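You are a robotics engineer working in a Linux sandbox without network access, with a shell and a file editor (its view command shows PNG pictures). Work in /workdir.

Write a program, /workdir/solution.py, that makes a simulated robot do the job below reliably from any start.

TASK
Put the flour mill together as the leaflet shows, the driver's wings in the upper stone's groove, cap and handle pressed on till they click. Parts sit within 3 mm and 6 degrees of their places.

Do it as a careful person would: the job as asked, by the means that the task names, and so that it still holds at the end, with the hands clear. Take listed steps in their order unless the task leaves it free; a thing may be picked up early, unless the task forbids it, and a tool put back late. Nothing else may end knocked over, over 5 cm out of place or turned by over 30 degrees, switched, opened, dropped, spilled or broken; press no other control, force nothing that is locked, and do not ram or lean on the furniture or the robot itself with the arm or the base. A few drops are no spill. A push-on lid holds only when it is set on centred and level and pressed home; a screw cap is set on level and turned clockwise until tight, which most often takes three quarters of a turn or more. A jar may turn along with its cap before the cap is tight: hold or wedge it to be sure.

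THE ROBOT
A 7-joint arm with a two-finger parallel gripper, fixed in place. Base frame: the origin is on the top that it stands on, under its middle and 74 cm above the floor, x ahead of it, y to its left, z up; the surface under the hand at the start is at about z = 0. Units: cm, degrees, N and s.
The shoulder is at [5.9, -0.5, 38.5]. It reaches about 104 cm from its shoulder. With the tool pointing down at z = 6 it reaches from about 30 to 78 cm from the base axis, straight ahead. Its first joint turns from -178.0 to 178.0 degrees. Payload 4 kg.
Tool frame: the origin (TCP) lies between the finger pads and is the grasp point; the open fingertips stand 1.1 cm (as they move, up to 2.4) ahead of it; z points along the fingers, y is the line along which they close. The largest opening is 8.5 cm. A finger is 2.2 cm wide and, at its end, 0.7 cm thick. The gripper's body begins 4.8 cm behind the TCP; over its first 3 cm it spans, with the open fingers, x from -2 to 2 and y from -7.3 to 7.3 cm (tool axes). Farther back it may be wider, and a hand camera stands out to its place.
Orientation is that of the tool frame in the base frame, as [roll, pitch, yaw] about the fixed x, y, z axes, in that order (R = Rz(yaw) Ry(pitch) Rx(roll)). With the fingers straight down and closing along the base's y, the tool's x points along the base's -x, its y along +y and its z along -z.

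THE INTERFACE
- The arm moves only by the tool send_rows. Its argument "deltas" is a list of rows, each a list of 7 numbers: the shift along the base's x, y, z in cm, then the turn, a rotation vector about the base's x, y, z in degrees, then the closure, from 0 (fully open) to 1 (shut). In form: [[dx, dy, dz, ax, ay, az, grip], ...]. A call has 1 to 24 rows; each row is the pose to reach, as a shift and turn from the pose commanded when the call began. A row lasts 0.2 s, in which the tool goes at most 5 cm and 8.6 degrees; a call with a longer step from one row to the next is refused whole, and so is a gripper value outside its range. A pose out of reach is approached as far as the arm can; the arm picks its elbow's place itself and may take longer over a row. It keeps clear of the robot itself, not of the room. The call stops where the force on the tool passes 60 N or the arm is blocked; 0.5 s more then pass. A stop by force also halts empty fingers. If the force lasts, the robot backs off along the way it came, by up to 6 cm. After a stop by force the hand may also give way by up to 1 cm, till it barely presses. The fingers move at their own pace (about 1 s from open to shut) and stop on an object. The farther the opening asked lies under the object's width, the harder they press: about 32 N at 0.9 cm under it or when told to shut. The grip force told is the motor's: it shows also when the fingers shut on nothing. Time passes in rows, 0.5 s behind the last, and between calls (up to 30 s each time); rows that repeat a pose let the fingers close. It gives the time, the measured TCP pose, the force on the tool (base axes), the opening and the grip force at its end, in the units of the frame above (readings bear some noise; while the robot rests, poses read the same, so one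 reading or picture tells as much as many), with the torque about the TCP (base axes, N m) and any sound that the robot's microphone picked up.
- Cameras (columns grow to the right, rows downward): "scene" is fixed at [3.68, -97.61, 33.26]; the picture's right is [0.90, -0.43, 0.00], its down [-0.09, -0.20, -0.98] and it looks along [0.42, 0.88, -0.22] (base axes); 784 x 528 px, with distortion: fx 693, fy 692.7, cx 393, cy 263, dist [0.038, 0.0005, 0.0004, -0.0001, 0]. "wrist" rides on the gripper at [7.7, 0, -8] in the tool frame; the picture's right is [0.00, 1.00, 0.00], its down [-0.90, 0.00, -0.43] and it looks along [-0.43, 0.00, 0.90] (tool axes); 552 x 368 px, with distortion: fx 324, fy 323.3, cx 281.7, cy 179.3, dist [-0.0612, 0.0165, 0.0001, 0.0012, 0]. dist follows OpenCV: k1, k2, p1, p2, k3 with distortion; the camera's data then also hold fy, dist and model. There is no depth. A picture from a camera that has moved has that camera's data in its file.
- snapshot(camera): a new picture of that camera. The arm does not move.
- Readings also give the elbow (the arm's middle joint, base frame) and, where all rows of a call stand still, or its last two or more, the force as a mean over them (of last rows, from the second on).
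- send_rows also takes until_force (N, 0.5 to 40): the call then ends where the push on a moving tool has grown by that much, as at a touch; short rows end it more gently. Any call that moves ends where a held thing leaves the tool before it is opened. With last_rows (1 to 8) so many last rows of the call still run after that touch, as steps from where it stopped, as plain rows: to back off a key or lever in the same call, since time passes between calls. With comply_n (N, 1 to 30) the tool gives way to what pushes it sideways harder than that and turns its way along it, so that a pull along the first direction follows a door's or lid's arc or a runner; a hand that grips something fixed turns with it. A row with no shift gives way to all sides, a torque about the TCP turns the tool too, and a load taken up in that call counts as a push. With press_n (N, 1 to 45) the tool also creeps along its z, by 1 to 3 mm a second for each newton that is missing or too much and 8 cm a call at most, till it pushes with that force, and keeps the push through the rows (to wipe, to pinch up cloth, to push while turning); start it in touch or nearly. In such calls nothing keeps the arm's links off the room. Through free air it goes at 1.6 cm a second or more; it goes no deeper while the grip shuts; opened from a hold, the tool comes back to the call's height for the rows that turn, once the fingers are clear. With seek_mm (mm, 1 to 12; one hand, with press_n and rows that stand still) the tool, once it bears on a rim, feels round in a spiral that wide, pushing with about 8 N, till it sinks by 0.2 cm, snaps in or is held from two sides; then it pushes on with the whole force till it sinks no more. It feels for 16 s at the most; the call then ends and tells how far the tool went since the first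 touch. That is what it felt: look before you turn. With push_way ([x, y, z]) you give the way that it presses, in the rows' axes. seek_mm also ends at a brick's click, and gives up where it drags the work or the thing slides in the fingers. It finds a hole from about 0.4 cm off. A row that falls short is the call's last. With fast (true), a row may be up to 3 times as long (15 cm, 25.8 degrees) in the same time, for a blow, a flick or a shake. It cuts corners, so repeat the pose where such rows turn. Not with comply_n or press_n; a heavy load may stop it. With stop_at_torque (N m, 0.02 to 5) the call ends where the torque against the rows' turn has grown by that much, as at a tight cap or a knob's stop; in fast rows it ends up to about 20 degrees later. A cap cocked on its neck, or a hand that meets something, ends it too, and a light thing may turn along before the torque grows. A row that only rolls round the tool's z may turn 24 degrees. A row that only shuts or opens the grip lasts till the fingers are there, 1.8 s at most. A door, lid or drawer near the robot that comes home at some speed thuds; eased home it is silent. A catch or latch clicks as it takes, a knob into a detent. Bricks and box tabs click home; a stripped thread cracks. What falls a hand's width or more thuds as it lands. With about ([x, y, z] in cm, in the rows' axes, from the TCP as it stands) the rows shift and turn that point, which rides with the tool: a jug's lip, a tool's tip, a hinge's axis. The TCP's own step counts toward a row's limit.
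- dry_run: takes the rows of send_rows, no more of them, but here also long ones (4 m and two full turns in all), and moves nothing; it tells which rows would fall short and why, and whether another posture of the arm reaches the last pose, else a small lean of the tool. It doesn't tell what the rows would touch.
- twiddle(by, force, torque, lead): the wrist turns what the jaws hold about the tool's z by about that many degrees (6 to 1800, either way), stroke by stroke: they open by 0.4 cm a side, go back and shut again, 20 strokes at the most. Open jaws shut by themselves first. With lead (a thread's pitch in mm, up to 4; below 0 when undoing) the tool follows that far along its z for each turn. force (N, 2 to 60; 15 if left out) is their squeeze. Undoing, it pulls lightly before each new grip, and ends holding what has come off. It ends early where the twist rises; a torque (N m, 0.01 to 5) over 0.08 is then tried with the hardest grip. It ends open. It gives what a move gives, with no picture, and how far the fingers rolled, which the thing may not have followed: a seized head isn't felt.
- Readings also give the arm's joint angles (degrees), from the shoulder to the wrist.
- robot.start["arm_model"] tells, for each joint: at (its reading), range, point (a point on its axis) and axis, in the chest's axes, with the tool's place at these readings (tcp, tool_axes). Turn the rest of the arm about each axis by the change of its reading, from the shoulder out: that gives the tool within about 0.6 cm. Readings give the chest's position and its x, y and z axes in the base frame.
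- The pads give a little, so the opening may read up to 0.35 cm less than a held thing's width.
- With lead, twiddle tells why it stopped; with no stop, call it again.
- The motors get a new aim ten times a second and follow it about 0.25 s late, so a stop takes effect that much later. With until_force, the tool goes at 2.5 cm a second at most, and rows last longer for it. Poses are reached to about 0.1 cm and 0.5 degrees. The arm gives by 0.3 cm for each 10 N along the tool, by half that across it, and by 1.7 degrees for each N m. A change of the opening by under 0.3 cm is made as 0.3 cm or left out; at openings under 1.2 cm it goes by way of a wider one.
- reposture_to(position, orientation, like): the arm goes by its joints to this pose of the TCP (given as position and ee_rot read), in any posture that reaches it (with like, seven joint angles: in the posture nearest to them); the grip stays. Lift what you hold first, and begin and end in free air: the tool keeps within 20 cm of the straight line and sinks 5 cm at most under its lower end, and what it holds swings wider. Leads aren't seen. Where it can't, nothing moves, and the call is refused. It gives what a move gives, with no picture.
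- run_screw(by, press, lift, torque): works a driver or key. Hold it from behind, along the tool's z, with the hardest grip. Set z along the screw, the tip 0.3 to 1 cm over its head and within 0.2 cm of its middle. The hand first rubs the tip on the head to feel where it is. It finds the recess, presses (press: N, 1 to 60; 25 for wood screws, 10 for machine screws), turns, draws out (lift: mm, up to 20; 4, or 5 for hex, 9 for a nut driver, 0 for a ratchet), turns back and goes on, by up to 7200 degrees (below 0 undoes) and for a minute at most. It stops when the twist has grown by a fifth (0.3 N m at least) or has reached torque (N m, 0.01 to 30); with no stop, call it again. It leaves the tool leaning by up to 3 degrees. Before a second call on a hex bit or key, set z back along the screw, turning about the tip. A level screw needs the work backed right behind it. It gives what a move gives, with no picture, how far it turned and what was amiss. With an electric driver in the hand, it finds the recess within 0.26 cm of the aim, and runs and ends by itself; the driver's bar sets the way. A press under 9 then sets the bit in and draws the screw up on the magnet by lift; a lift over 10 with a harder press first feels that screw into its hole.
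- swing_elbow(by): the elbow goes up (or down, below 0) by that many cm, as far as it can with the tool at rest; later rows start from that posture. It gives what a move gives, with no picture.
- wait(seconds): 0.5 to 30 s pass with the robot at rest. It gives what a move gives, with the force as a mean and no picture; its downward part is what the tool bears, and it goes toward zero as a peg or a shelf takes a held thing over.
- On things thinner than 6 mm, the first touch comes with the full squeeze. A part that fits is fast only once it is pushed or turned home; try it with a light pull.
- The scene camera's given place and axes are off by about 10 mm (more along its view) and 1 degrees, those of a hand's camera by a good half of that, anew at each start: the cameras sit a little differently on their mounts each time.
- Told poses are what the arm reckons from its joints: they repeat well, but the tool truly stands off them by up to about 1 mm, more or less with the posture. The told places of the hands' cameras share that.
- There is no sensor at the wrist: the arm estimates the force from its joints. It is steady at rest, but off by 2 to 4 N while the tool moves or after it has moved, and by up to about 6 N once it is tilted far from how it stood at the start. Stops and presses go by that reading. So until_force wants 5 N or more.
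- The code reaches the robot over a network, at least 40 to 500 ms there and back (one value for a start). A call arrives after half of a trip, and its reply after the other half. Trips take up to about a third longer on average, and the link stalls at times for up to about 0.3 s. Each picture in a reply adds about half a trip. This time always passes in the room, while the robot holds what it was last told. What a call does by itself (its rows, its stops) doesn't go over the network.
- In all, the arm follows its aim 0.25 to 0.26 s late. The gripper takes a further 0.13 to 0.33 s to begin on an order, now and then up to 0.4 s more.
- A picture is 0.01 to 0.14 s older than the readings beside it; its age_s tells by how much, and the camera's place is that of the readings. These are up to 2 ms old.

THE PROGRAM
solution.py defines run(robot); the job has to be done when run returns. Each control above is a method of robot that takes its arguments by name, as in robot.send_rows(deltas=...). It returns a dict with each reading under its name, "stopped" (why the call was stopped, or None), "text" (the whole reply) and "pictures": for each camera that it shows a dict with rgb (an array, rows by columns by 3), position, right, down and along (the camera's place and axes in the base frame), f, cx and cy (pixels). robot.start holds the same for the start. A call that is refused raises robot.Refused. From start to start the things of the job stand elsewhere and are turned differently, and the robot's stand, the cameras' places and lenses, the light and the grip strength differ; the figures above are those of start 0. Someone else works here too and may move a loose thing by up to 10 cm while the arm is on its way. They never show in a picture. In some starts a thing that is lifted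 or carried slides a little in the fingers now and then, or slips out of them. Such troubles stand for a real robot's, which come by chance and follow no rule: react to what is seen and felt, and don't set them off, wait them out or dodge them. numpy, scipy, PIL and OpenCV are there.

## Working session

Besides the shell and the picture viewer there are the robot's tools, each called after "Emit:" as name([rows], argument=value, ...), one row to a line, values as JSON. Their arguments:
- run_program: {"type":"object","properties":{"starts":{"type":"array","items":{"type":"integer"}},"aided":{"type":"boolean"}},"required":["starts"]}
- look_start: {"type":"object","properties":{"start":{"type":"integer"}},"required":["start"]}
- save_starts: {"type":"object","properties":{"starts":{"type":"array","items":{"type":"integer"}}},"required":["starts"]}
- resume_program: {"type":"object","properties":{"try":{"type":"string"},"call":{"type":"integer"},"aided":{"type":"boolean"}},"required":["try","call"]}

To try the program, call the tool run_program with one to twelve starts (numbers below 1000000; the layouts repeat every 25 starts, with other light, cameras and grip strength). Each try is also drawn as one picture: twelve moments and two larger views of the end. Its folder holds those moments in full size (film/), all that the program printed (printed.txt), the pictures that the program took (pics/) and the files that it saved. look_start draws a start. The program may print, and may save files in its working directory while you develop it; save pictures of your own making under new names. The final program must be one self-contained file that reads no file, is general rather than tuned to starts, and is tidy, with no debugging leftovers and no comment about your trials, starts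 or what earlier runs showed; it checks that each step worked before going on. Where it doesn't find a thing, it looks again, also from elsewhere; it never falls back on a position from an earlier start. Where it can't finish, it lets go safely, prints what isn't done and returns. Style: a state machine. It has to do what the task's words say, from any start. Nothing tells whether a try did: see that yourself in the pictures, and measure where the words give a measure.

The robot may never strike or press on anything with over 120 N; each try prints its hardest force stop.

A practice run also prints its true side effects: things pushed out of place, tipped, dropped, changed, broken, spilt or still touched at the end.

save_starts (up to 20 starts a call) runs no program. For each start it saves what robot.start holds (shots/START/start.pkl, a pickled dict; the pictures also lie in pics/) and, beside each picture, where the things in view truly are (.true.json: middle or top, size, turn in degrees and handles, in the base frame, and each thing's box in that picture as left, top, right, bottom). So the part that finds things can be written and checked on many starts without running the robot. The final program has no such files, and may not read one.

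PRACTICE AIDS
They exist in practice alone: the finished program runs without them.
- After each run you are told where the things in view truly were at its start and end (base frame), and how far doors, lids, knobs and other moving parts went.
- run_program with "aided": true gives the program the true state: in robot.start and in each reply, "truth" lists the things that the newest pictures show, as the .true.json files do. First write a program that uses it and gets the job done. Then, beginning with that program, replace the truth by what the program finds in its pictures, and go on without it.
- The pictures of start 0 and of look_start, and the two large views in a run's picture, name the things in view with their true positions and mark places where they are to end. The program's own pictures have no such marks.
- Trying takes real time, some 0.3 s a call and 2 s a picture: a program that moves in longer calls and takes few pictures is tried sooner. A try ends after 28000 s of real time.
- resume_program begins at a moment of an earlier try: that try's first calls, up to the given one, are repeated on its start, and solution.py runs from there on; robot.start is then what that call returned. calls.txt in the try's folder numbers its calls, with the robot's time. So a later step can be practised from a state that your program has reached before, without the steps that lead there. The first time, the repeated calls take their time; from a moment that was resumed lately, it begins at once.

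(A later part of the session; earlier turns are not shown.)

```bash
cd /workdir && cat src/e_fit.py src/f_kin.py src/g_find.py src/h_world.py
```

```text
def leeway(shifts, turns, axes=np.eye(3)):
    """The weight of a belief that a pose is right to within these spreads along and about the axes."""
    frame = np.kron(np.eye(2), axes[:3, :3])
    return frame @ np.diag(np.r_[shifts * np.ones(3), turns * np.ones(3)] ** -2.0) @ frame.T


def evidence(shape, at, view, spread):
    """The edge points of a shape in a view: places, normals, pulls and weights."""
    points, ways, _, _ = outline(shape, at, view)
    if len(points) < 4:
        return None
    pixels, normals = across(view, points, ways)
    speckle = max(5, round(0.35 * view.scale(points[0]))) if shape.stuff[0] in (GRANITE, SANDSTONE) else 2
    pull, trust = pulls(view, pixels, normals, spread, speckle)
    return points, normals, pull, trust / (1 + (pull / spread) ** 2) / (spread * (1 + len(points) / 25))


def fit(shape, at, views, belief, spreads=(4, 3, 3, 2, 2, 1.5, 1.5, 1, 1), about=None, expected=None):
    """Draws a pose onto the edges in the views. Gives it, and the weight that the views gave it."""
    about = shape.middle if about is None else about
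    expected = at if expected is None else expected
    for spread in spreads:
        centre = apply(at, about)
        seen, push = np.zeros((6, 6)), belief @ change(at @ pose(about), expected @ pose(about))
        for view in views:
            found = evidence(shape, at, view, spread)
            if found:
                points, normals, pull, weight = found
                rows = slopes(view, points, normals, centre)
                seen += rows.T @ (rows * weight[:, None])
                push += rows.T @ (weight * pull * 1.3)
        at = nudged(at, np.linalg.solve(belief + seen, push), centre)
    return at, seen


def calibrate(things, views, mount, spreads):
    """Fits the camera's place on the hand together with upright things that it saw from several sides."""
    poses, first = [at for _, at in things], mount
    on_hand, standing = leeway(1.5, 1.5), leeway((5, 5, 0.1), (0.1, 0.1, 10))
    for spread in spreads:
        weights = block_diag(on_hand, *[standing] * len(poses))
        push = weights @ np.concatenate([change(mount, first)]
                                        + [change(now, at) for now, (_, at) in zip(poses, things)])
        for view in views:
            view.mounted(mount)
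            for k, (shape, _) in enumerate(things):
                found = evidence(shape, poses[k], view, spread)
                if found:
                    points, normals, pull, weight = found
                    rows = np.zeros((len(points), len(push)))
                    rows[:, :6] = -slopes(view, points, normals, view.eye) @ np.kron(np.eye(2), view.tool[:3, :3])
                    rows[:, 6 * k + 6:6 * k + 12] = slopes(view, points, normals, poses[k][:3, 3])
                    weights += rows.T @ (rows * weight[:, None])
                    push += rows.T @ (weight * pull * 1.3)
        steps = np.linalg.solve(weights, push).reshape(-1, 6)
        mount = nudged(mount, steps[0])
        poses = [nudged(at, step) for at, step in zip(poses, steps[1:])]
    return mount, poses


# ----------------------------------------------------------------------------
# The arm's reach and the hand's bulk
# ----------------------------------------------------------------------------

SHOULDER_AT = np.array([6.0, 0.0, 38.48])
UPPER_ARM, FOREARM, WRIST_TO_TCP = 42.08, 31.44, 30.95
FARTHEST, NEAREST = 73.0, 25.2
FULL_OPENING = 8.52
DOWN = np.diag([1.0, -1.0, -1.0, 1.0])


def joints_for(tool):
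    """The joint angles with the elbow up, or None out of reach."""
    wrist = tool[:3, 3] - WRIST_TO_TCP * tool[:3, 2] - SHOULDER_AT
    span = math.sqrt(wrist @ wrist)
    if not NEAREST - 0.3 < span < FARTHEST + 0.2:
        return None
    elbow = math.acos((span ** 2 - UPPER_ARM ** 2 - FOREARM ** 2) / (2 * UPPER_ARM * FOREARM))
    lean = (math.atan2(math.hypot(wrist[0], wrist[1]), wrist[2])
            - math.atan2(FOREARM * math.sin(elbow), UPPER_ARM + FOREARM * math.cos(elbow)))
    base = heading(wrist)
    m = (turn(y=-math.degrees(lean + elbow)) @ turn(z=-base) @ tool)[:3, :3] * (-1, -1, 1)
    return np.array([base, math.degrees(lean), 0.0, math.degrees(elbow), -heading(m[:, 2]),
                     angle(m[:, 2], Z), -heading((-m[2, 0], m[2, 1]))])


def passable(tool):
    q = joints_for(tool)
    return q is not None and abs(q[4]) < 125 and 5 < q[5] < 118


def strain(tool):
    """How near the pose is to the arm's limits: 0 at ease, infinite beyond them."""
    q = joints_for(tool)
    if q is None or abs(q[4]) > 115 or not 10 < q[5] < 114 or abs(q[6]) > 168:
        return math.inf
    over = ((28 - q[3]) / 15, (q[3] - 135) / 10, (abs(q[4]) - 70) / 40, (22 - q[5]) / 12, (q[5] - 102) / 12,
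            (abs(q[6]) - 125) / 35)
    return sum(max(v, 0) ** 2 for v in over)


def stance(tool):
    """A pose as its bearing, radius and height, the tool's tilt about the radial and side axes, and its spin."""
    arm = tool[:3, 3] - SHOULDER_AT
    local = turn(z=-heading(arm)) @ tool
    tilt = swing(-Z, local[:3, 2])
    return np.r_[heading(arm), math.hypot(*arm[:2]), tool[2, 3], rotvec(tilt)[:2],
                 heading((inverse(tilt) @ local)[:3, 0])]


def from_stance(s):
    return shift(*SHOULDER_AT[:2]) @ turn(z=s[0]) @ shift(s[1], 0, s[2]) @ turn(s[3], s[4]) @ turn(z=s[5]) @ DOWN


def within_reach(tool):
    """The pose, leant about the TCP just as far as the wrist needs to get there."""
    arm = tool[:3, 3] - SHOULDER_AT
    span = np.linalg.norm(arm - WRIST_TO_TCP * tool[:3, 2])
    allowed = min(max(span, NEAREST), FARTHEST)
    if allowed == span:
        return tool
    far = np.linalg.norm(arm)
    wanted = math.acos(np.clip((far ** 2 + WRIST_TO_TCP ** 2 - allowed ** 2) / (2 * far * WRIST_TO_TCP), -1, 1))
    by = unit(np.cross(tool[:3, 2], arm)) * (angle(tool[:3, 2], arm) - math.degrees(wanted))
    return nudged(tool, np.r_[0, 0, 0, by])


def fingertip(opening):
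    """How far the fingertips stand ahead of the TCP."""
    return math.sqrt(5.715 ** 2 - (0.5 * opening - 0.6) ** 2) - 3.29


@lru_cache(256)
def finger_boxes(opening):
    """The moving part of the hand, as (low, high) corners in the tool's frame."""
    inner, tip = opening / 2, fingertip(opening)
    one = np.array([[(-1.1, inner, tip - 1.3), (1.1, inner + 0.75, tip)],
                    [(-1.1, inner, tip - 3.75), (1.1, inner + 1.3, tip - 1.3)],
                    [(-1.9, inner, tip - 5.5), (1.9, inner + 3.1, tip - 3.75)],
                    [(-1.95, inner * 0.6, -6.5), (1.95, min(inner + 2.6, 5.5), max(tip - 5.5, -4.8))],
                    [(-1.25, inner, -5.9), (1.25, min(inner + 4.2, 7.4), max(tip - 5.5, -4.8))]])
    other = one.copy()
    other[:, :, 1] = -one[:, ::-1, 1]
    return np.r_[one, other]


BODY_BOXES = np.array([[(-1.15, -3.8, -7.0), (1.15, 3.8, -4.85)],
                       [(-1.25, -7.4, -9.5), (1.25, 7.4, -5.85)],
                       [(-2.0, -4.5, -9.5), (2.0, 4.5, -6.2)],
                       [(-3.8, -4.3, -26.0), (3.8, 4.3, -7.0)],
                       [(3.5, -1.7, -12.0), (10.2, 1.7, -6.0)],
                       [(-5.9, -2.2, -11.5), (-3.0, 2.2, -6.0)],
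                       [(3.0, -5.0, -17.0), (8.6, 5.0, -10.8)],
                       [(-5.5, -6.0, -36.5), (5.5, 6.0, -22.0)]])
BOX_CORNERS = np.array([(i, j, k) for i in (0, 1) for j in (0, 1) for k in (0, 1)])


def corners_of(boxes):
    return np.where(BOX_CORNERS, boxes[:, None, 1], boxes[:, None, 0]).reshape(-1, 3)


def cloud_gap(frame, boxes, cloud, most=3.0):
    """How near boxes that ride with a frame come to a cloud of points; below zero where they take one in."""
    local = (cloud - frame[:3, 3]) @ frame[:3, :3]
    for axis in (2, 0, 1):
        along = local[:, axis]
        local = local[(along > boxes[:, 0, axis].min() - most) & (along < boxes[:, 1, axis].max() + most)]
    x, y, z = (np.maximum(boxes[:, 0, axis, None] - along, along - boxes[:, 1, axis, None])
               for axis, along in enumerate(local.T))
    inside = np.maximum(np.maximum(x, y), z).min(initial=most)
    if inside <= 0:
        return inside
    return math.sqrt((np.maximum(x, 0) ** 2 + np.maximum(y, 0) ** 2 + np.maximum(z, 0) ** 2).min(initial=most ** 2))


def hand_shape(opening):
    boxes = finger_boxes(opening)
    parts = [box(*b.T, IRON) for b in boxes[[0, 1, 2, 5, 6, 7]] + np.array([[-0.06], [0.06]])]
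    return sum(parts[1:], parts[0])


# ----------------------------------------------------------------------------
# Finding things in pictures
# ----------------------------------------------------------------------------

PLAN = np.stack(np.meshgrid(np.arange(-40.0, 121), np.arange(-100.0, 101), indexing="ij"), -1)
SQUARES = PLAN.reshape(-1, 2)
STILL = np.zeros((1, 3))


def lattice(reach, step, axes=(X, Y)):
    """Shifts within a disc."""
    ticks = np.arange(-(reach // step), reach // step + 1) * step
    return np.array([a * axes[0] + b * axes[1] for a in ticks for b in ticks if math.hypot(a, b) <= reach + 1e-6])


def likeness(shape, at, views, moves=STILL, slack=0.0):
    """From 0 to 1, for each shift of the pose: how well the views bear out the shape's edges and colours."""
    total, count = np.zeros(len(moves)), 0.3
    for view in views:
        scale = view.scale(apply(at, shape.middle))
        points, ways, faces, contour = outline(shape, at, view, max(3.0, scale * shape.radius / 11))
        if len(points) < 6:
            continue
        pixels, normals = across(view, points, ways)
        inward = view.pixels(points + 0.05 * unit(apply(at, shape.centres[faces]) - points)) - pixels
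        inward = normals * np.sign((inward * normals).sum(1))[:, None]
        drift = view.pixels(points[:, None] + np.eye(3) * 0.5) - view.pixels(points[:, None] - np.eye(3) * 0.5)
        moved = pixels + np.tensordot(moves, drift, (1, 1))
        bearing = np.round(np.arctan2(normals[:, 1], normals[:, 0]) * BEARINGS / math.pi).astype(int) % BEARINGS
        blur = max(1.0, 0.6 * slack * scale)
        edge = np.maximum.reduce([view.read(view.edges, moved + inward * k, bearing)
                                  for k in np.linspace(-blur, blur, 3 if blur < 2.5 else 5)])
        stuff = shape.stuff[faces]
        colour = (view.read(view.materials, moved + inward * (1.6 + blur), stuff)
                  - view.read(view.materials, moved - inward * (1.6 + blur), stuff) * contour)
        weights = np.bincount(stuff)[stuff] ** -0.5
        shown = view.open_to(apply(at, shape.specks)).mean()
        total += shown * np.where(stuff == MIRROR, edge * 0.8, (edge + colour) / 2) @ weights / weights.sum()
        count += shown
    return total / count


def plan_map(stuff, heights, views):
    """For each square of the plan, how like a material it looks at its height."""
    points = np.c_[SQUARES, np.zeros(len(SQUARES)) + heights]
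    total, count = np.zeros(len(points)), np.full(len(points), 0.2)
    for view in views:
        seen = view.open_to(points)
        total[seen] += view.read(view.materials, view.pixels(points[seen]), stuff)
        count[seen] += 1
    return (total / count).reshape(PLAN.shape[:2])


def table_top(views):
    """For each square of the plan, how far inside the table's edge it lies, as far as the views show."""
    wooden = cv2.morphologyEx((plan_map(TIMBER, 0, views) > 0.6).astype(np.uint8), cv2.MORPH_OPEN, np.ones((5, 5)))
    _, labels, sizes, _ = cv2.connectedComponentsWithStats(wooden)
    top = np.zeros_like(wooden)
    if len(sizes) > 1:
        largest = labels == 1 + sizes[1:, cv2.CC_STAT_AREA].argmax()
        cv2.fillConvexPoly(top, cv2.convexHull(cv2.findNonZero(largest.astype(np.uint8))), 1)
    return cv2.distanceTransform(top, cv2.DIST_L2, 3)


def likely_spots(shape, views, floor, allowed, count):
    """The places on the plan with the most of the shape's material, in a patch of its size."""
    amount = plan_map(shape.stuff[0], floor(SQUARES, 0.0) + min(shape.middle[2], 0.7 * shape.radius), views) * allowed
    size = 0.45 * shape.radius
    patch = cv2.GaussianBlur(amount, (0, 0), size) - 0.7 * cv2.GaussianBlur(amount, (0, 0), 2.5 * size)
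    patch[~allowed] = 0
    spots = []
    while len(spots) < count and patch.max() > 0.01:
        spots.append(SQUARES[patch.argmax()])
        patch[np.linalg.norm(PLAN - spots[-1], axis=2) < max(3.0, 0.7 * shape.radius)] = 0
    return spots


def clearest(views, shape, at, count):
    """The views that show the most of a shape, and largest."""
    points = apply(at, shape.specks)
    worth = [view.open_to(points).mean() ** 2 / np.linalg.norm(view.eye - points.mean(0)) for view in views]
    return [views[k] for k in np.argsort(worth)[::-1][:count] if worth[k] > 0]


def search(part, rests, spots, views, floor, reach):
    """The best match for a part that lies in one of the rests near one of the spots: its likeness and pose."""
    shape = part.shape
    coarse = max(1.0, shape.radius / 7)
    moves = lattice(reach, 0.45 * coarse)
    guesses = []
    for spot in spots:
        site = shift(*spot, floor(np.array([spot]), 0.0)[0])
        near = clearest(views, shape, site @ rests[0], 4 if shape.radius < 15 else 7)
        for rest in rests:
            upright = abs(rest[2, 2]) > 0.99
            span = part.period if upright else 360
            for yaw in np.linspace(0, span, max(1, round(span / min(30, 70 * coarse / shape.radius))), False):
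                at = site @ turn(z=yaw) @ rest
                scores = likeness(shape, at, near, moves, 0.3 * coarse)
                guesses.append((scores.max(), pose(moves[scores.argmax()]) @ at, near))
    fitted = [(settle(shape, at, near, 0.45 * coarse), near)
              for _, at, near in sorted(guesses, key=lambda guess: -guess[0])[:8] if near]
    return max(((merit(shape, at, near, floor), at) for at, near in fitted), key=lambda guess: guess[0],
               default=(0.0, None))


def merit(shape, at, views, floor):
    """The likeness, less something for a pose that is unusual, or that floats or sinks into the floor."""
    points = apply(at, shape.cloud)
    sunk, floating = (floor(points, -0.4) - points[:, 2]).max(), (points[:, 2] - floor(points, 0.4)).min()
    amiss = min(max(sunk - 0.25, floating - 0.25, 0), 1) if shape.radius < 10 else 0
    return likeness(shape, at, views)[0] - 0.15 * amiss - 0.02 * (at[2, 2] < 0.7) - 0.02 * (at[2, 2] < -0.5)


def narrowing(doubt, view, point):
    """The spreads, in pixels, by which to draw in a pose that is in doubt by some cm."""
    widest = max(2.0, doubt * view.scale(point))
    return np.geomspace(widest, 1.0, 5 + int(widest))


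def settle(shape, at, views, doubt):
    """Fits a thing that lies loose, and may be tipped over a board's edge."""
    tips = 10 if shape.radius < 10 else 0.3
    belief = leeway((2, 2, 0.5), (tips, tips, 15))
    return fit(shape, at, views, belief, narrowing(doubt, views[0], at[:3, 3]))[0]


def polish(shape, at, views, floor):
    """Tries the fit again from poses near by, and stands the thing level if that fits as well."""
    tip = min(15.0, 35 / shape.radius)
    at = best_turn(shape, at, views, 12, shape.middle)
    steps = np.diag([0, 0, 0.4, tip, tip, 0])[2:5]
    steps = np.vstack([np.zeros(6), steps, -steps])
    tries = [settle(shape, nudged(at, step, apply(at, shape.middle)), views, 0.15) for step in steps]
    score, at = max(((merit(shape, at, views, floor), at) for at in tries), key=lambda guess: guess[0])
    if angle(at[:3, 2], Z) < tip:
        level = nudged(at, np.r_[0, 0, 0, rotvec(swing(at[:3, 2], Z))], apply(at, shape.middle))
        level = fit(shape, level, views, leeway((1, 1, 0.15), (0.02, 0.02, 10)), (2, 1.5, 1, 1))[0]
        under = floor(apply(level, shape.cloud), 0.0)
        if merit(shape, level, views, floor) > score - (0.04 if under.mean() > 0.6 * under.max() or not under.any() else 0):
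            at = level
    return score, at


def groove_darkness(at, views):
    """How much darker the runner stone looks in its groove than beside it."""
    radii, sides = np.r_[np.linspace(2.1, 4.8, 15), np.linspace(-4.8, -2.1, 15)], np.linspace(-0.75, 0.75, 16)
    points = apply(at, [[(x, y, STONE) for y in sides] for x in radii])
    signs, total = np.where(np.abs(sides) > 0.46, 1 / 6, -1 / 10), 0.0
    for view in views:
        seen = view.open_to(points.reshape(-1, 3)).reshape(points.shape[:2]).all(1)
        total += (np.log(sample(view.tones, view.pixels(points))[..., 0] + 8) @ signs)[seen].sum()
    return total / (len(radii) * len(views))


def best_turn(shape, at, views, span, about=STILL[0]):
    """The pose, turned about its own axis by up to span degrees to where it matches best."""
    def match(yaw):
        turned = nudged(at, np.r_[0, 0, 0, at[:3, 2] * yaw], apply(at, about))
        score = groove_darkness(turned, views) if shape.stuff[0] == SANDSTONE else likeness(shape, turned, views)[0]
        return score - 0.015 * abs(yaw) / span, turned

    return max(map(match, np.linspace(-span, span, 13)), key=lambda guess: guess[0])[1]


def find_held(part, at, grip, views):
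    """The likeness and pose of a part that was at a pose between the pads, and may have slid down or swung."""
    shape, tool, pinched = part.shape, views[-1].tool, apply(at, grip.centre)
    hub = grip.centre - grip.tool[:3, 1] * (grip.centre @ grip.tool[:3, 1])
    moves, guesses = lattice(0.36, 0.12, (tool[:3, 0], tool[:3, 2])), []
    lever = np.cross(apply(at, shape.cloud.mean(0)) - pinched, -Z) @ tool[:3, 1]
    for drop, swung in product(np.arange(0, 2.6, 0.5), range(6 if abs(lever) > 0.8 else 1)):
        tipped = tool[:3, 1] * np.sign(lever) * swung * min(6.0, 20 / shape.radius)
        guess = nudged(at, np.r_[-way_up(tool) * drop, tipped], pinched)
        scores = likeness(shape, guess, views, moves, 0.08) - 0.05 * np.linalg.norm(moves, axis=1)
        odd = 0.01 * swung + 0.02
        guesses.append((scores.max() - odd, odd, 0.1, pose(moves[scores.argmax()]) @ guess))
    tries = []
    for _, odd, doubt, guess in [(0, 0, 0.07, at)] + sorted(guesses, key=lambda guess: -guess[0])[:4]:
        belief = leeway((doubt, 0.04, doubt), 1, tool)
        guess = fit(shape, guess, views, belief, narrowing(0.15, views[-1], pinched), hub)[0]
        if part.period:
            guess = fit(shape, best_turn(shape, guess, views, 6, hub), views, belief, (2, 1.5, 1, 1), hub)[0]
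        tries.append((likeness(shape, guess, views)[0] - odd, guess))
    return max(tries, key=lambda guess: guess[0])


# ----------------------------------------------------------------------------
# What is known to be where, and how much room that leaves the hand
# ----------------------------------------------------------------------------

class World:
    def __init__(self):
        self.shapes = {name: part.shape for name, part in PARTS.items()}
        self.shapes.update(stand=ROBOT_STAND, fittings=FITTINGS)
        self.at = {"stand": np.eye(4)}
        self.boards = []
        self.table = np.zeros(PLAN.shape[:2])
        self.unseen_below = 27.0
        self.pile = DECK

    def things(self, *without):
        return [(self.shapes[name], at) for name, at in self.at.items() if name not in without]

    def cloud(self, *without):
        return np.vstack([apply(at, shape.cloud) for shape, at in self.things(*without)])

    def floor(self, points, margin=0.0):
        """The height of the table or board under each point."""
        height = np.zeros(len(points))
        for board in self.boards:
            local = (points[:, :2] - board[:2, 3]) @ board[:2, :2]
            height[(np.abs(local) < np.array([14, 15]) + margin).all(1)] = BOARD
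        return height

    def ledge(self, points, margin=0.0):
        """The height of the floor, or of the mill, on which a loose thing would lie at each point."""
        height = self.floor(points, margin)
        if "housing" in self.at:
            local = (points[:, :2] - self.at["housing"][:2, 3]) @ self.at["housing"][:2, :2]
            height[(np.abs(local + (0, 1.25)) < np.array([8.5, 8.25]) + margin).all(1)] = DECK
            height[np.linalg.norm(local, axis=1) < 5 + margin] = self.pile
        return height

    def height_over_floor(self, points):
        return (points[:, 2] - np.maximum(self.floor(points, 0.4), self.unseen_below)).min()

    def free_plan(self, *without):
        """For each square of the plan, how far it is from the things and from the table's edge."""
        free = (self.table > 0).astype(np.uint8)
        for shape, at in self.things(*without):
            squares = np.round(apply(at, shape.corners)[:, 1::-1] - PLAN[0, 0, ::-1]).astype(np.int32)
            cv2.fillConvexPoly(free, cv2.convexHull(squares), 0)
        return cv2.distanceTransform(free, cv2.DIST_L2, 3)

    def gap(self, frame, boxes, cloud):
        """How near boxes that ride with a frame come to the floor or to a cloud of points."""
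        return min(cloud_gap(frame, boxes, cloud), self.height_over_floor(apply(frame, corners_of(boxes))))

    def room(self, tool, opening, cloud, held=None):
        """The least gap that the hand, and a thing held at a pose in the tool's frame, leave."""
        gaps = [self.gap(tool, finger_boxes(opening), cloud), self.gap(tool, BODY_BOXES, cloud) - 0.2]
        if held:
            shape, in_hand = held
            gaps.append(self.gap(tool @ in_hand, np.array([[shape.corners.min(0), shape.corners.max(0)]]), cloud))
        return min(gaps)
```

```bash
cd /workdir && cat src/i_plan.py src/j_arm.py src/k_eyes.py
```

```text
# ----------------------------------------------------------------------------
# Planning grips, viewpoints and routes
# ----------------------------------------------------------------------------

Grip = namedtuple("Grip", "cost tool width centre")
Hold = namedtuple("Hold", "cost at tool opening")
NO_HOLD = Hold(math.inf, None, None, None)
REGRIP = 7.0


@lru_cache(None)
def grips_of(part):
    """The ways to hold a part. Each tool pose is in the part's frame."""
    grips = []
    for frame, width, cost in part.pinches:
        for tilt, side in product(range(-180, 180, 10), (0, 180)):
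            for depth, shallow in ((2.0, 0.0), (1.6, 0.2), (1.25, 0.6), (0.95, 1.2), (0.65, 2.0), (0.35, 3.2)):
                tool = frame @ turn(y=tilt) @ turn(z=side) @ DOWN @ shift(z=depth - fingertip(width))
                hand = np.r_[finger_boxes(width + 0.6), BODY_BOXES]
                if cloud_gap(tool, hand, part.shape.cloud) > 0.02:
                    grips.append(Grip(cost + shallow, tool, width, frame[:3, 3]))
    return grips


def effort(tool):
    tilt = angle(tool[:3, 2], -Z)
    return math.inf if tilt > 72 else strain(tool) + (tilt / 40) ** 2


def way_up(tool):
    """Upward, in the plane of the pads."""
    return unit(Z - tool[:3, 1] * tool[2, 1])


def best_hold(world, part, grip, poses, cloud, rise):
    """The best way to use a grip on a part at one of several poses, coming and going from above."""
    best = NO_HOLD
    for cost, k in sorted((effort(at @ grip.tool), k) for k, at in enumerate(poses)):
        if cost >= best.cost:
            break
        at, tool = poses[k], poses[k] @ grip.tool
        above = [pose(way_up(tool) * height) @ tool for height in np.arange(0, rise + 2, 2.0)]
        shut = world.room(tool, grip.width, cloud)
        if shut < 0.05 or abs(tool[2, 1]) > 0.7 or math.isinf(strain(above[-1])):
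            continue
        around = np.vstack([cloud, apply(at, part.shape.cloud)])
        for slack in (2.0, 1.3, 0.8):
            opening, gap = min(grip.width + slack, FULL_OPENING), shut
            for stage in above:
                gap = min(gap, world.room(stage, opening, around)) if gap >= 0.05 else gap
            total = cost + (max(0.6 - gap, 0) / 0.28) ** 2
            if gap >= 0.05 and total < best.cost:
                best = Hold(total, at, tool, opening)
            if gap >= 0.6:
                break
    return best


class Site:
    """A place where a part lies or is to be put. Its holds are worked out as they are asked for."""

    def __init__(self, world, part, at, cloud, rise=5.0):
        self.world, self.part, self.at, self.rise = world, part, at, rise
        self.cloud = cloud[np.linalg.norm(cloud - at[:3, 3], axis=1) < 48]
        self.poses = [at @ same for same in part.turns]
        self.holds = {}
        self.least = np.array([min(effort(p @ grip.tool) for p in self.poses) for grip in grips_of(part)])

    def hold(self, k):
        if k not in self.holds:
            self.holds[k] = best_hold(self.world, self.part, grips_of(self.part)[k], self.poses, self.cloud, self.rise)
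        return self.holds[k]


def best_move(source, target, shunned=(), limit=math.inf):
    """The cheapest grip that serves at both sites: its cost, the grip and the two holds."""
    grips = grips_of(source.part)
    extra = np.array([grip.cost + sum(2.0 * (angle(grip.tool[:3, 2], old.tool[:3, 2]) < 15
                                             and angle(grip.tool[:3, 0], old.tool[:3, 0]) < 15) for old in shunned)
                      for grip in grips])
    least = source.least + target.least + extra
    best = (limit, None, None, None)
    for k in np.argsort(least):
        if least[k] >= best[0]:
            break
        if source.hold(k).cost + target.least[k] + extra[k] < best[0]:
            total = source.hold(k).cost + target.hold(k).cost + extra[k]
            if total < best[0]:
                best = (total, grips[k], source.hold(k), target.hold(k))
    return best


def parking_place(world, name, near):
    """A clear, flat place within easy reach."""
    size = PARTS[name].shape.radius + 1.5
    level = world.floor(SQUARES, size) == world.floor(SQUARES, -size)
    free = world.free_plan(name).ravel()
    worth = (np.minimum(free, size + 8) - 0.4 * np.abs(np.linalg.norm(SQUARES - SHOULDER_AT[:2], axis=1) - 48)
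             - 0.05 * np.linalg.norm(SQUARES - near[:2], axis=1) - 99 * (free < size) - 99 * ~level)
    spot = SQUARES[worth.argmax()]
    return shift(*spot, world.floor(spot[None])[0])


def plan_move(world, name, seat, rise, shunned):
    """The next move of a part toward its seat, by way of a regrip if need be: grip, holds, and if it parks."""
    part, cloud = PARTS[name], world.cloud(name)
    source, target = Site(world, part, world.at[name], cloud), Site(world, part, seat, cloud, rise)
    cost, *move = best_move(source, target, shunned)
    parks = False
    if cost > REGRIP + 4:
        place = parking_place(world, name, source.at[:3, 3])
        steady = [rest for rest in part.rests[:3] if rest[2, 2] > -0.5 and (name != "spindle" or rest[2, 2] < 0.5)]
        stops = [Site(world, part, place @ turn(z=yaw) @ rest, cloud) for rest in steady
                 for yaw in range(0, 360 if rest[2, 2] < 0.5 else part.period or 1, 45)]
        onward = np.array([best_move(stop, target)[0] + REGRIP for stop in stops])
        for k in np.flatnonzero(np.isinf(onward)):
            onward[k] = min([best_move(stops[k], stops[j])[0] + REGRIP + onward[j] for j in np.argsort(onward)[:2]])
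        for k in np.argsort(onward):
            if onward[k] < cost:
                first, *option = best_move(source, stops[k], shunned, cost - onward[k])
                if option[0] is not None:
                    cost, move, parks = first + onward[k], option, True
    return None if math.isinf(cost) else (*move, parks)


def viewpoints(mount, target, distance, slant, others, spin):
    """Tool poses that aim the camera at a target, best first: at ease, at the slant, and unlike the other eyes."""
    options = []
    for lean, out, roll in product(range(-45, 46, 15), range(-60, 46, 15), range(-135, 136, 15)):
        if math.hypot(lean, out) <= 62:
            tool = turn(z=heading(target - SHOULDER_AT)) @ turn(lean, out) @ turn(z=roll) @ DOWN
            camera = tool @ mount
            tool[:3, 3] = target - camera[:3, 3] - camera[:3, 2] * distance
            alike = sum(max(0.0, 1 - angle(camera[:3, 2], target - eye) / 42) for eye in others)
            cost = (strain(tool) + ((angle(camera[:3, 2], -Z) - slant) / 15) ** 2 + 5 * alike
                    + abs(roll - spin) / 250 + (math.hypot(lean, out) / 30) ** 2)
            if cost < 12:
                options.append((cost, tool))
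    return sorted(options, key=lambda option: option[0])


def leg(a, b, bulge=0.0, pace=1.5):
    """Poses from one stance to another, starting and ending gently."""
    span = b - a
    length = math.hypot(math.radians(span[0]) * max(a[1], b[1]), abs(span[1]) + 2 * abs(bulge), span[2])
    turning = np.linalg.norm(span[3:5]) + abs(span[5]) + abs(span[0])
    count = math.ceil(1.6 * max(length / pace, turning / min(7.0, 4 * pace)))
    shares = (1 - np.cos(np.arange(1, count + 1) * math.pi / max(count, 1))) / 2
    return [within_reach(from_stance(a + span * s + np.array([0, bulge * math.sin(math.pi * s), 0, 0, 0, 0])))
            for s in shares]


def route(world, a, b, opening, cloud, held):
    """The lowest clear way between two stances: up, over and down, as (from, to, bulge) legs. None if there is none."""
    def clear(poses, need):
        return all(passable(tool) and world.room(tool, opening, cloud, held) >= need(tool)
                   for tool in poses[::4] + poses[2::4] + poses[1::2])

    first, last = within_reach(from_stance(a)), within_reach(from_stance(b))
    gaps = [min(world.room(tool, opening, cloud, held) - 0.15, 0.8) for tool in (first, last)]

    def in_passing(tool):
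        return min(2.0, *(gap + 0.25 * np.linalg.norm(tool[:3, 3] - end[:3, 3]) for gap, end in zip(gaps, (first, last))))

    if clear(leg(a, b), in_passing):
        return [(a, b, 0.0)]
    for height in np.arange(min(a[2], b[2]) + 3, 58, 3.0):
        up, over = a.copy(), b.copy()
        up[2], over[2] = max(a[2], height), max(b[2], height)
        for bulge in (0.0, 7.0, -7.0):
            if (clear(leg(up, over, bulge), in_passing) and clear(leg(a, up), lambda tool: gaps[0])
                    and clear(leg(over, b), lambda tool: gaps[1])):
                return [(a, up, 0.0), (up, over, bulge), (over, b, 0.0)]
    return None


# ----------------------------------------------------------------------------
# The arm
# ----------------------------------------------------------------------------

def camera_pose(picture):
    return pose(picture["position"], Rotation.from_matrix(
        np.c_[picture["right"], picture["down"], picture["along"]]).as_matrix())


class Arm:
    """Moves the robot. It keeps the latest readings, and the aim: the pose last commanded."""

    def __init__(self, robot):
        self.robot = robot
        self.clicks = 0
        self.note(robot.start)
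        self.aim = self.tool
        self.closure = 0.0
        self.told_mount = inverse(self.tool) @ camera_pose(robot.start["pictures"]["wrist"])

    def note(self, reply):
        self.tool = pose(reply["position"], Rotation.from_euler("xyz", reply["ee_rot"], degrees=True).as_matrix())
        self.opening = reply["grip_width"]
        self.force = np.array(reply["contact_force"], float)
        self.joints = reply["joint angles"]
        self.elbow = np.array(reply["elbow"], float)
        self.stopped = reply.get("stopped")
        self.clicks += sum("click" in line for line in reply.get("text", "").lower().splitlines() if "heard" in line)

    def stance(self):
        now = stance(self.aim)
        now[5] += 360 * round((self.joints[6] - now[5]) / 360)
        return now

    def follow(self, poses, **stops):
        """Goes through the poses, a row each. False if something stopped it."""
        rows = []
        for before, after in zip([self.aim] + poses, poses):
            step = change(before, after)
            count = math.ceil(max(np.linalg.norm(step[:3]) / 4.8, np.linalg.norm(step[3:]) / 8.2, 1))
            rows += [between(before, after, (k + 1) / count) for k in range(count)]
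        for first in range(0, len(rows), 24):
            origin, batch = self.aim, rows[first:first + 24]
            self.note(self.robot.send_rows(deltas=[[*map(float, change(origin, row)), self.closure] for row in batch],
                                           **stops))
            self.aim = batch[-1]
            if self.stopped and "on the row's line" in self.stopped:
                passed = [between(a, b, k / 8) for a, b in zip([origin] + batch, batch) for k in range(9)]
                self.aim = min(passed, key=lambda aim: apart(aim, self.tool))
            elif self.stopped or "press_n" in stops or "comply_n" in stops:
                self.aim = self.tool
            elif apart(self.aim, self.tool) > 2.0:
                self.aim, self.stopped = self.tool, "it fell short"
            if self.stopped:
                return False
        return True

    def line(self, goal, pace=1.5, **stops):
        """Goes straight to a pose, by pace cm a row."""
        step = change(self.aim, goal)
        count = math.ceil(max(np.linalg.norm(step[:3]) / pace, np.linalg.norm(step[3:]) / (4 * max(pace, 0.3)), 1))
        return self.follow([between(self.aim, goal, (k + 1) / count) for k in range(count)], **stops)

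    def move_by(self, offset, pace=1.5, **stops):
        return self.line(within_reach(pose(offset) @ self.aim), pace, **stops)

    def open_to(self, opening):
        self.closure = float(np.clip(1 - opening / FULL_OPENING, 0, 1))
        self.follow([self.aim] * 3)

    def picture(self):
        """A picture from the hand, at rest in free air, where the aim can be set right by the readings."""
        self.note(self.robot.wait(seconds=0.5))
        picture = self.robot.snapshot(camera="wrist")["pictures"]["wrist"]
        self.tool = camera_pose(picture) @ inverse(self.told_mount)
        self.aim = between(self.aim, self.tool, 0.5 if apart(self.aim, self.tool) < 0.3 else 1.0)
        return picture


# ----------------------------------------------------------------------------
# Moving about and looking
# ----------------------------------------------------------------------------

FOUND = 0.36


class Setback(Exception):
    """A step did not go as planned."""


class Scout:
    """Takes the hand from place to place, and keeps the world up to date with what its camera sees."""

    def __init__(self, robot):
        self.arm = Arm(robot)
        self.world = World()
        self.mount = self.arm.told_mount
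        self.table = np.zeros(4)
        self.held = None
        self.in_hand = None
        self.passed_over = ()

    def load(self):
        return (PARTS[self.held].shape, self.in_hand) if self.held else None

    def way_to(self, goal):
        return route(self.world, self.arm.stance(), stance(goal), round(self.arm.opening, 1),
                     self.world.cloud(self.held), self.load())

    def go(self, goal, pace=4.5):
        """Goes through free air to a pose."""
        legs = self.way_to(goal)
        if legs is None:
            raise Setback("no clear way")
        dbg("go", stance(goal), "over", legs[0][1][2], len(legs))  #dbg
        for a, b, bulge in legs:
            if np.abs(b - a).max() > 0.02 and not self.arm.follow(leg(a, b, bulge, pace)):
                raise Setback("stopped on the way: " + self.arm.stopped)

    def snap(self):
        view = View(self.arm.picture(), self.arm.tool, self.mount, self.table)
        view.hand = (hand_shape(self.arm.opening), self.arm.tool)
        view.screens = [view.hand]
        return view

    def screened(self, views, *without):
        for view in views:
            view.screens = [view.hand] + self.world.things(self.held, *without)
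            if self.held and self.held not in without:
                view.screens.append((PARTS[self.held].shape, view.tool @ self.in_hand))
        return views

    def look(self, target, distance, slant, count, name=None, eyes=()):
        """Pictures of a place from several sides; if a part is named, with little in front of it."""
        views, eyes, cloud = [], list(eyes), self.world.cloud()
        specks = apply(self.world.at[name], self.world.shapes[name].specks) if name else np.array([target])
        for _ in range(count):
            choices = []
            for cost, tool in viewpoints(self.mount, np.asarray(target), distance, slant, eyes, self.arm.stance()[5]):
                if len(choices) == 25:
                    break
                if self.world.room(tool, FULL_OPENING, cloud) > 2.0:
                    eye, covered = (tool @ self.mount)[:3, 3], np.zeros(len(specks), bool)
                    for shape, at in self.world.things(name):
                        covered |= hidden(shape, apply(inverse(at), eye), apply(inverse(at), specks))
                    choices.append((cost + 5 * covered.mean(), tool))
            choices.sort(key=lambda choice: choice[0])
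            goal = next((tool for _, tool in choices[:6] if self.way_to(tool)), None)
            if goal is None:
                return views + (self.look(target, distance + 6, slant, count - len(views), name, eyes)
                                if distance < 70 else [])
            self.go(goal)
            views.append(self.snap())
            eyes.append(views[-1].eye)
        return views

    def seek(self, name, views, region=True):
        """Searches the views for a thing, in a region of the plan. Gives its likeness and pose."""
        part, world = PARTS[name], self.world
        large = part.shape.radius > 10
        allowed = (world.free_plan(name, *self.passed_over) > (1.0 if name != "leaflet" else 0.0)) & region
        if name == "board":
            allowed &= world.floor(SQUARES).reshape(allowed.shape) == 0
        floor = (lambda points, margin: np.zeros(len(points))) if large else world.ledge
        spots = likely_spots(part.shape, self.screened(views, name), floor, allowed, 3 if large else 4)
        score, at = search(part, part.rests, spots, views, floor, max(3.0, 0.45 * part.shape.radius))
        dbg("seek", name, score, err(name, at))  #dbg
        return score, at

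    def survey(self):
        """Finds the furniture of the job, learns how the camera sits, and notes where the parts are."""
        world = self.world
        self.arm.open_to(FULL_OPENING)
        self.arm.move_by((0, 0, 8), 4)
        views = []
        for bearing, radius, out in ((45, 42, -10), (35, 54, -28), (0, 54, -28), (-35, 54, -28), (-45, 42, -10),
                                     (0, 40, -5)):
            self.go(from_stance([bearing, radius, 47, 0, out, 0]))
            views.append(self.snap())
        self.table = table_colour(views)
        for view in views:
            view.table = self.table
        world.table = table_top(views)
        for name in ("leaflet", "housing"):
            score, at = self.seek(name, views)
            if score > FOUND - 0.08:
                world.at[name] = at
        if "housing" not in world.at:
            raise Setback("the housing is not to be seen")
        world.unseen_below = 17.5 if "leaflet" in world.at else 27.0
        views += self.calibrate(views)
        while len(world.boards) < 2:
            score, at = self.seek("board", views)
            if score < FOUND - 0.08:
                break
            world.boards.append(at)
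        for board in world.boards:
            eyes = []
            for x, y in ((-7, -7), (7, -7), (7, 7), (-7, 7)):
                views += self.look(apply(board, (x, y, BOARD)), 40, 18, 1, eyes=eyes[-1:])
                eyes.append(views[-1].eye)
        world.table = table_top(self.screened(views))
        for k, board in enumerate(world.boards):
            world.boards[k] = settle(world.shapes["board"], board, views, 0.5)
        if "leaflet" in world.at:
            world.at["leaflet"] = self.seek("leaflet", views)[1]
        self.find_socket(views)
        for name in ("hopper", "bed stone", "runner stone", "bar", "driver", "cap", "hoop", "drawer", "crank", "spring",
                     "handle"):
            score, at = self.seek(name, views)
            if score > FOUND:
                world.at[name] = at
        world.unseen_below = 0.0

    def calibrate(self, older):
        """Learns the camera's true place on the hand from close views of the housing, from all round."""
        world, part = self.world, PARTS["housing"]
        views, centre = [], apply(world.at["housing"], (0, -1.25, DECK))
        for distance, slant in ((30, 5), (25, 30), (23, 20), (28, 35), (22, 15), (25, 30), (34, 25)):
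            views += self.look(centre, distance, slant, 1, eyes=[view.eye for view in views])
        _, at = search(part, part.rests, [centre[:2]], self.screened(views, "housing"), world.floor, 2.5)
        self.mount, (world.at["housing"],) = calibrate([(part.shape, at)], views, self.mount,
                                                       np.geomspace(10, 1, 20))
        for view in older + views:
            view.mounted(self.mount)
        dbg("mount", change(self.arm.told_mount, self.mount), likeness(part.shape, world.at["housing"], views), err("housing", world.at["housing"]))  #dbg
        return views

    def find_socket(self, views):
        """Finds the corner of a board at which the spindle stands in its socket."""
        shape, moves, guesses = PARTS["spindle"].shape + FITTINGS, lattice(1.5, 0.3), []
        for board, yaw in product(self.world.boards, (0, 90, 180, 270)):
            at = board @ turn(z=yaw) @ SOCKET_AT
            near = clearest(self.screened(views, "spindle", "fittings"), shape, at, 5)
            scores = likeness(shape, at, near, moves, 0.2)
            guesses.append((scores.max(), pose(moves[scores.argmax()]) @ at))
        score, at = max(guesses, key=lambda guess: guess[0], default=(0, None))
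        dbg("socket", np.array([g[0] for g in guesses]), err("spindle", at))  #dbg
        if score > 0.25:
            self.world.at.update(fittings=at, spindle=at)

    def measure(self, name):
        """Looks closely at a loose part where it is thought to be. False if it is not there."""
        part, world = PARTS[name], self.world
        centre = apply(world.at[name], part.shape.middle)
        if name == "spindle" and world.at[name][2, 2] > 0.9:
            views = self.screened(self.look(centre + 3 * Z, 22, 45, 3, name), name)
            at = max((fit(part.shape, world.at[name] @ turn(z=yaw), views, leeway((0.15, 0.15, 0.1), (2, 2, 20)),
                          about=np.zeros(3))[0] for yaw in (0, 22, 45, 67)),
                     key=lambda at: likeness(part.shape, at, views)[0])
            score = likeness(part.shape, at, views)[0]
        else:
            views = self.screened(self.look(centre, 16 + 1.2 * part.shape.radius, 28, 3, name), name)
            score, at = search(part, part.rests, [centre[:2]], views, world.ledge, 2.0) if views else (0.0, None)
            if at is not None:
                score, at = polish(part.shape, at, views, world.ledge)
        dbg("measure", name, score, err(name, at)); show(f"measure {name}", views, part.shape, at)  #dbg
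        if score > FOUND:
            world.at[name] = at
        return score > FOUND

    def find(self, name):
        """Looks for a part that is not where it was thought to be: round about there, then all over the table."""
        world = self.world
        last = world.at.pop(name, None)
        grid = SQUARES[(SQUARES % 28 == 0).all(1) & (world.table.ravel() > 0)]
        grid = grid[np.abs(np.linalg.norm(grid - SHOULDER_AT[:2], axis=1) - 60) < 42]
        rounds = [(sorted(grid, key=heading), 1, world.table > -1)]
        if last is not None:
            rounds.insert(0, ([last[:2, 3]], 3, np.linalg.norm(PLAN - last[:2, 3], axis=2) < 20))
        for places, count, region in rounds:
            views = [view for x, y in places for view in self.look((x, y, 2.0), 38, 20, count)]
            for _ in range(3):
                score, at = self.seek(name, views, region)
                if score < FOUND - 0.1:
                    break
                world.at[name] = at
                if self.measure(name):
                    return True
                region = region & (np.linalg.norm(PLAN - apply(at, PARTS[name].shape.middle)[:2], axis=2) > 4)
                del world.at[name]
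        return False
```

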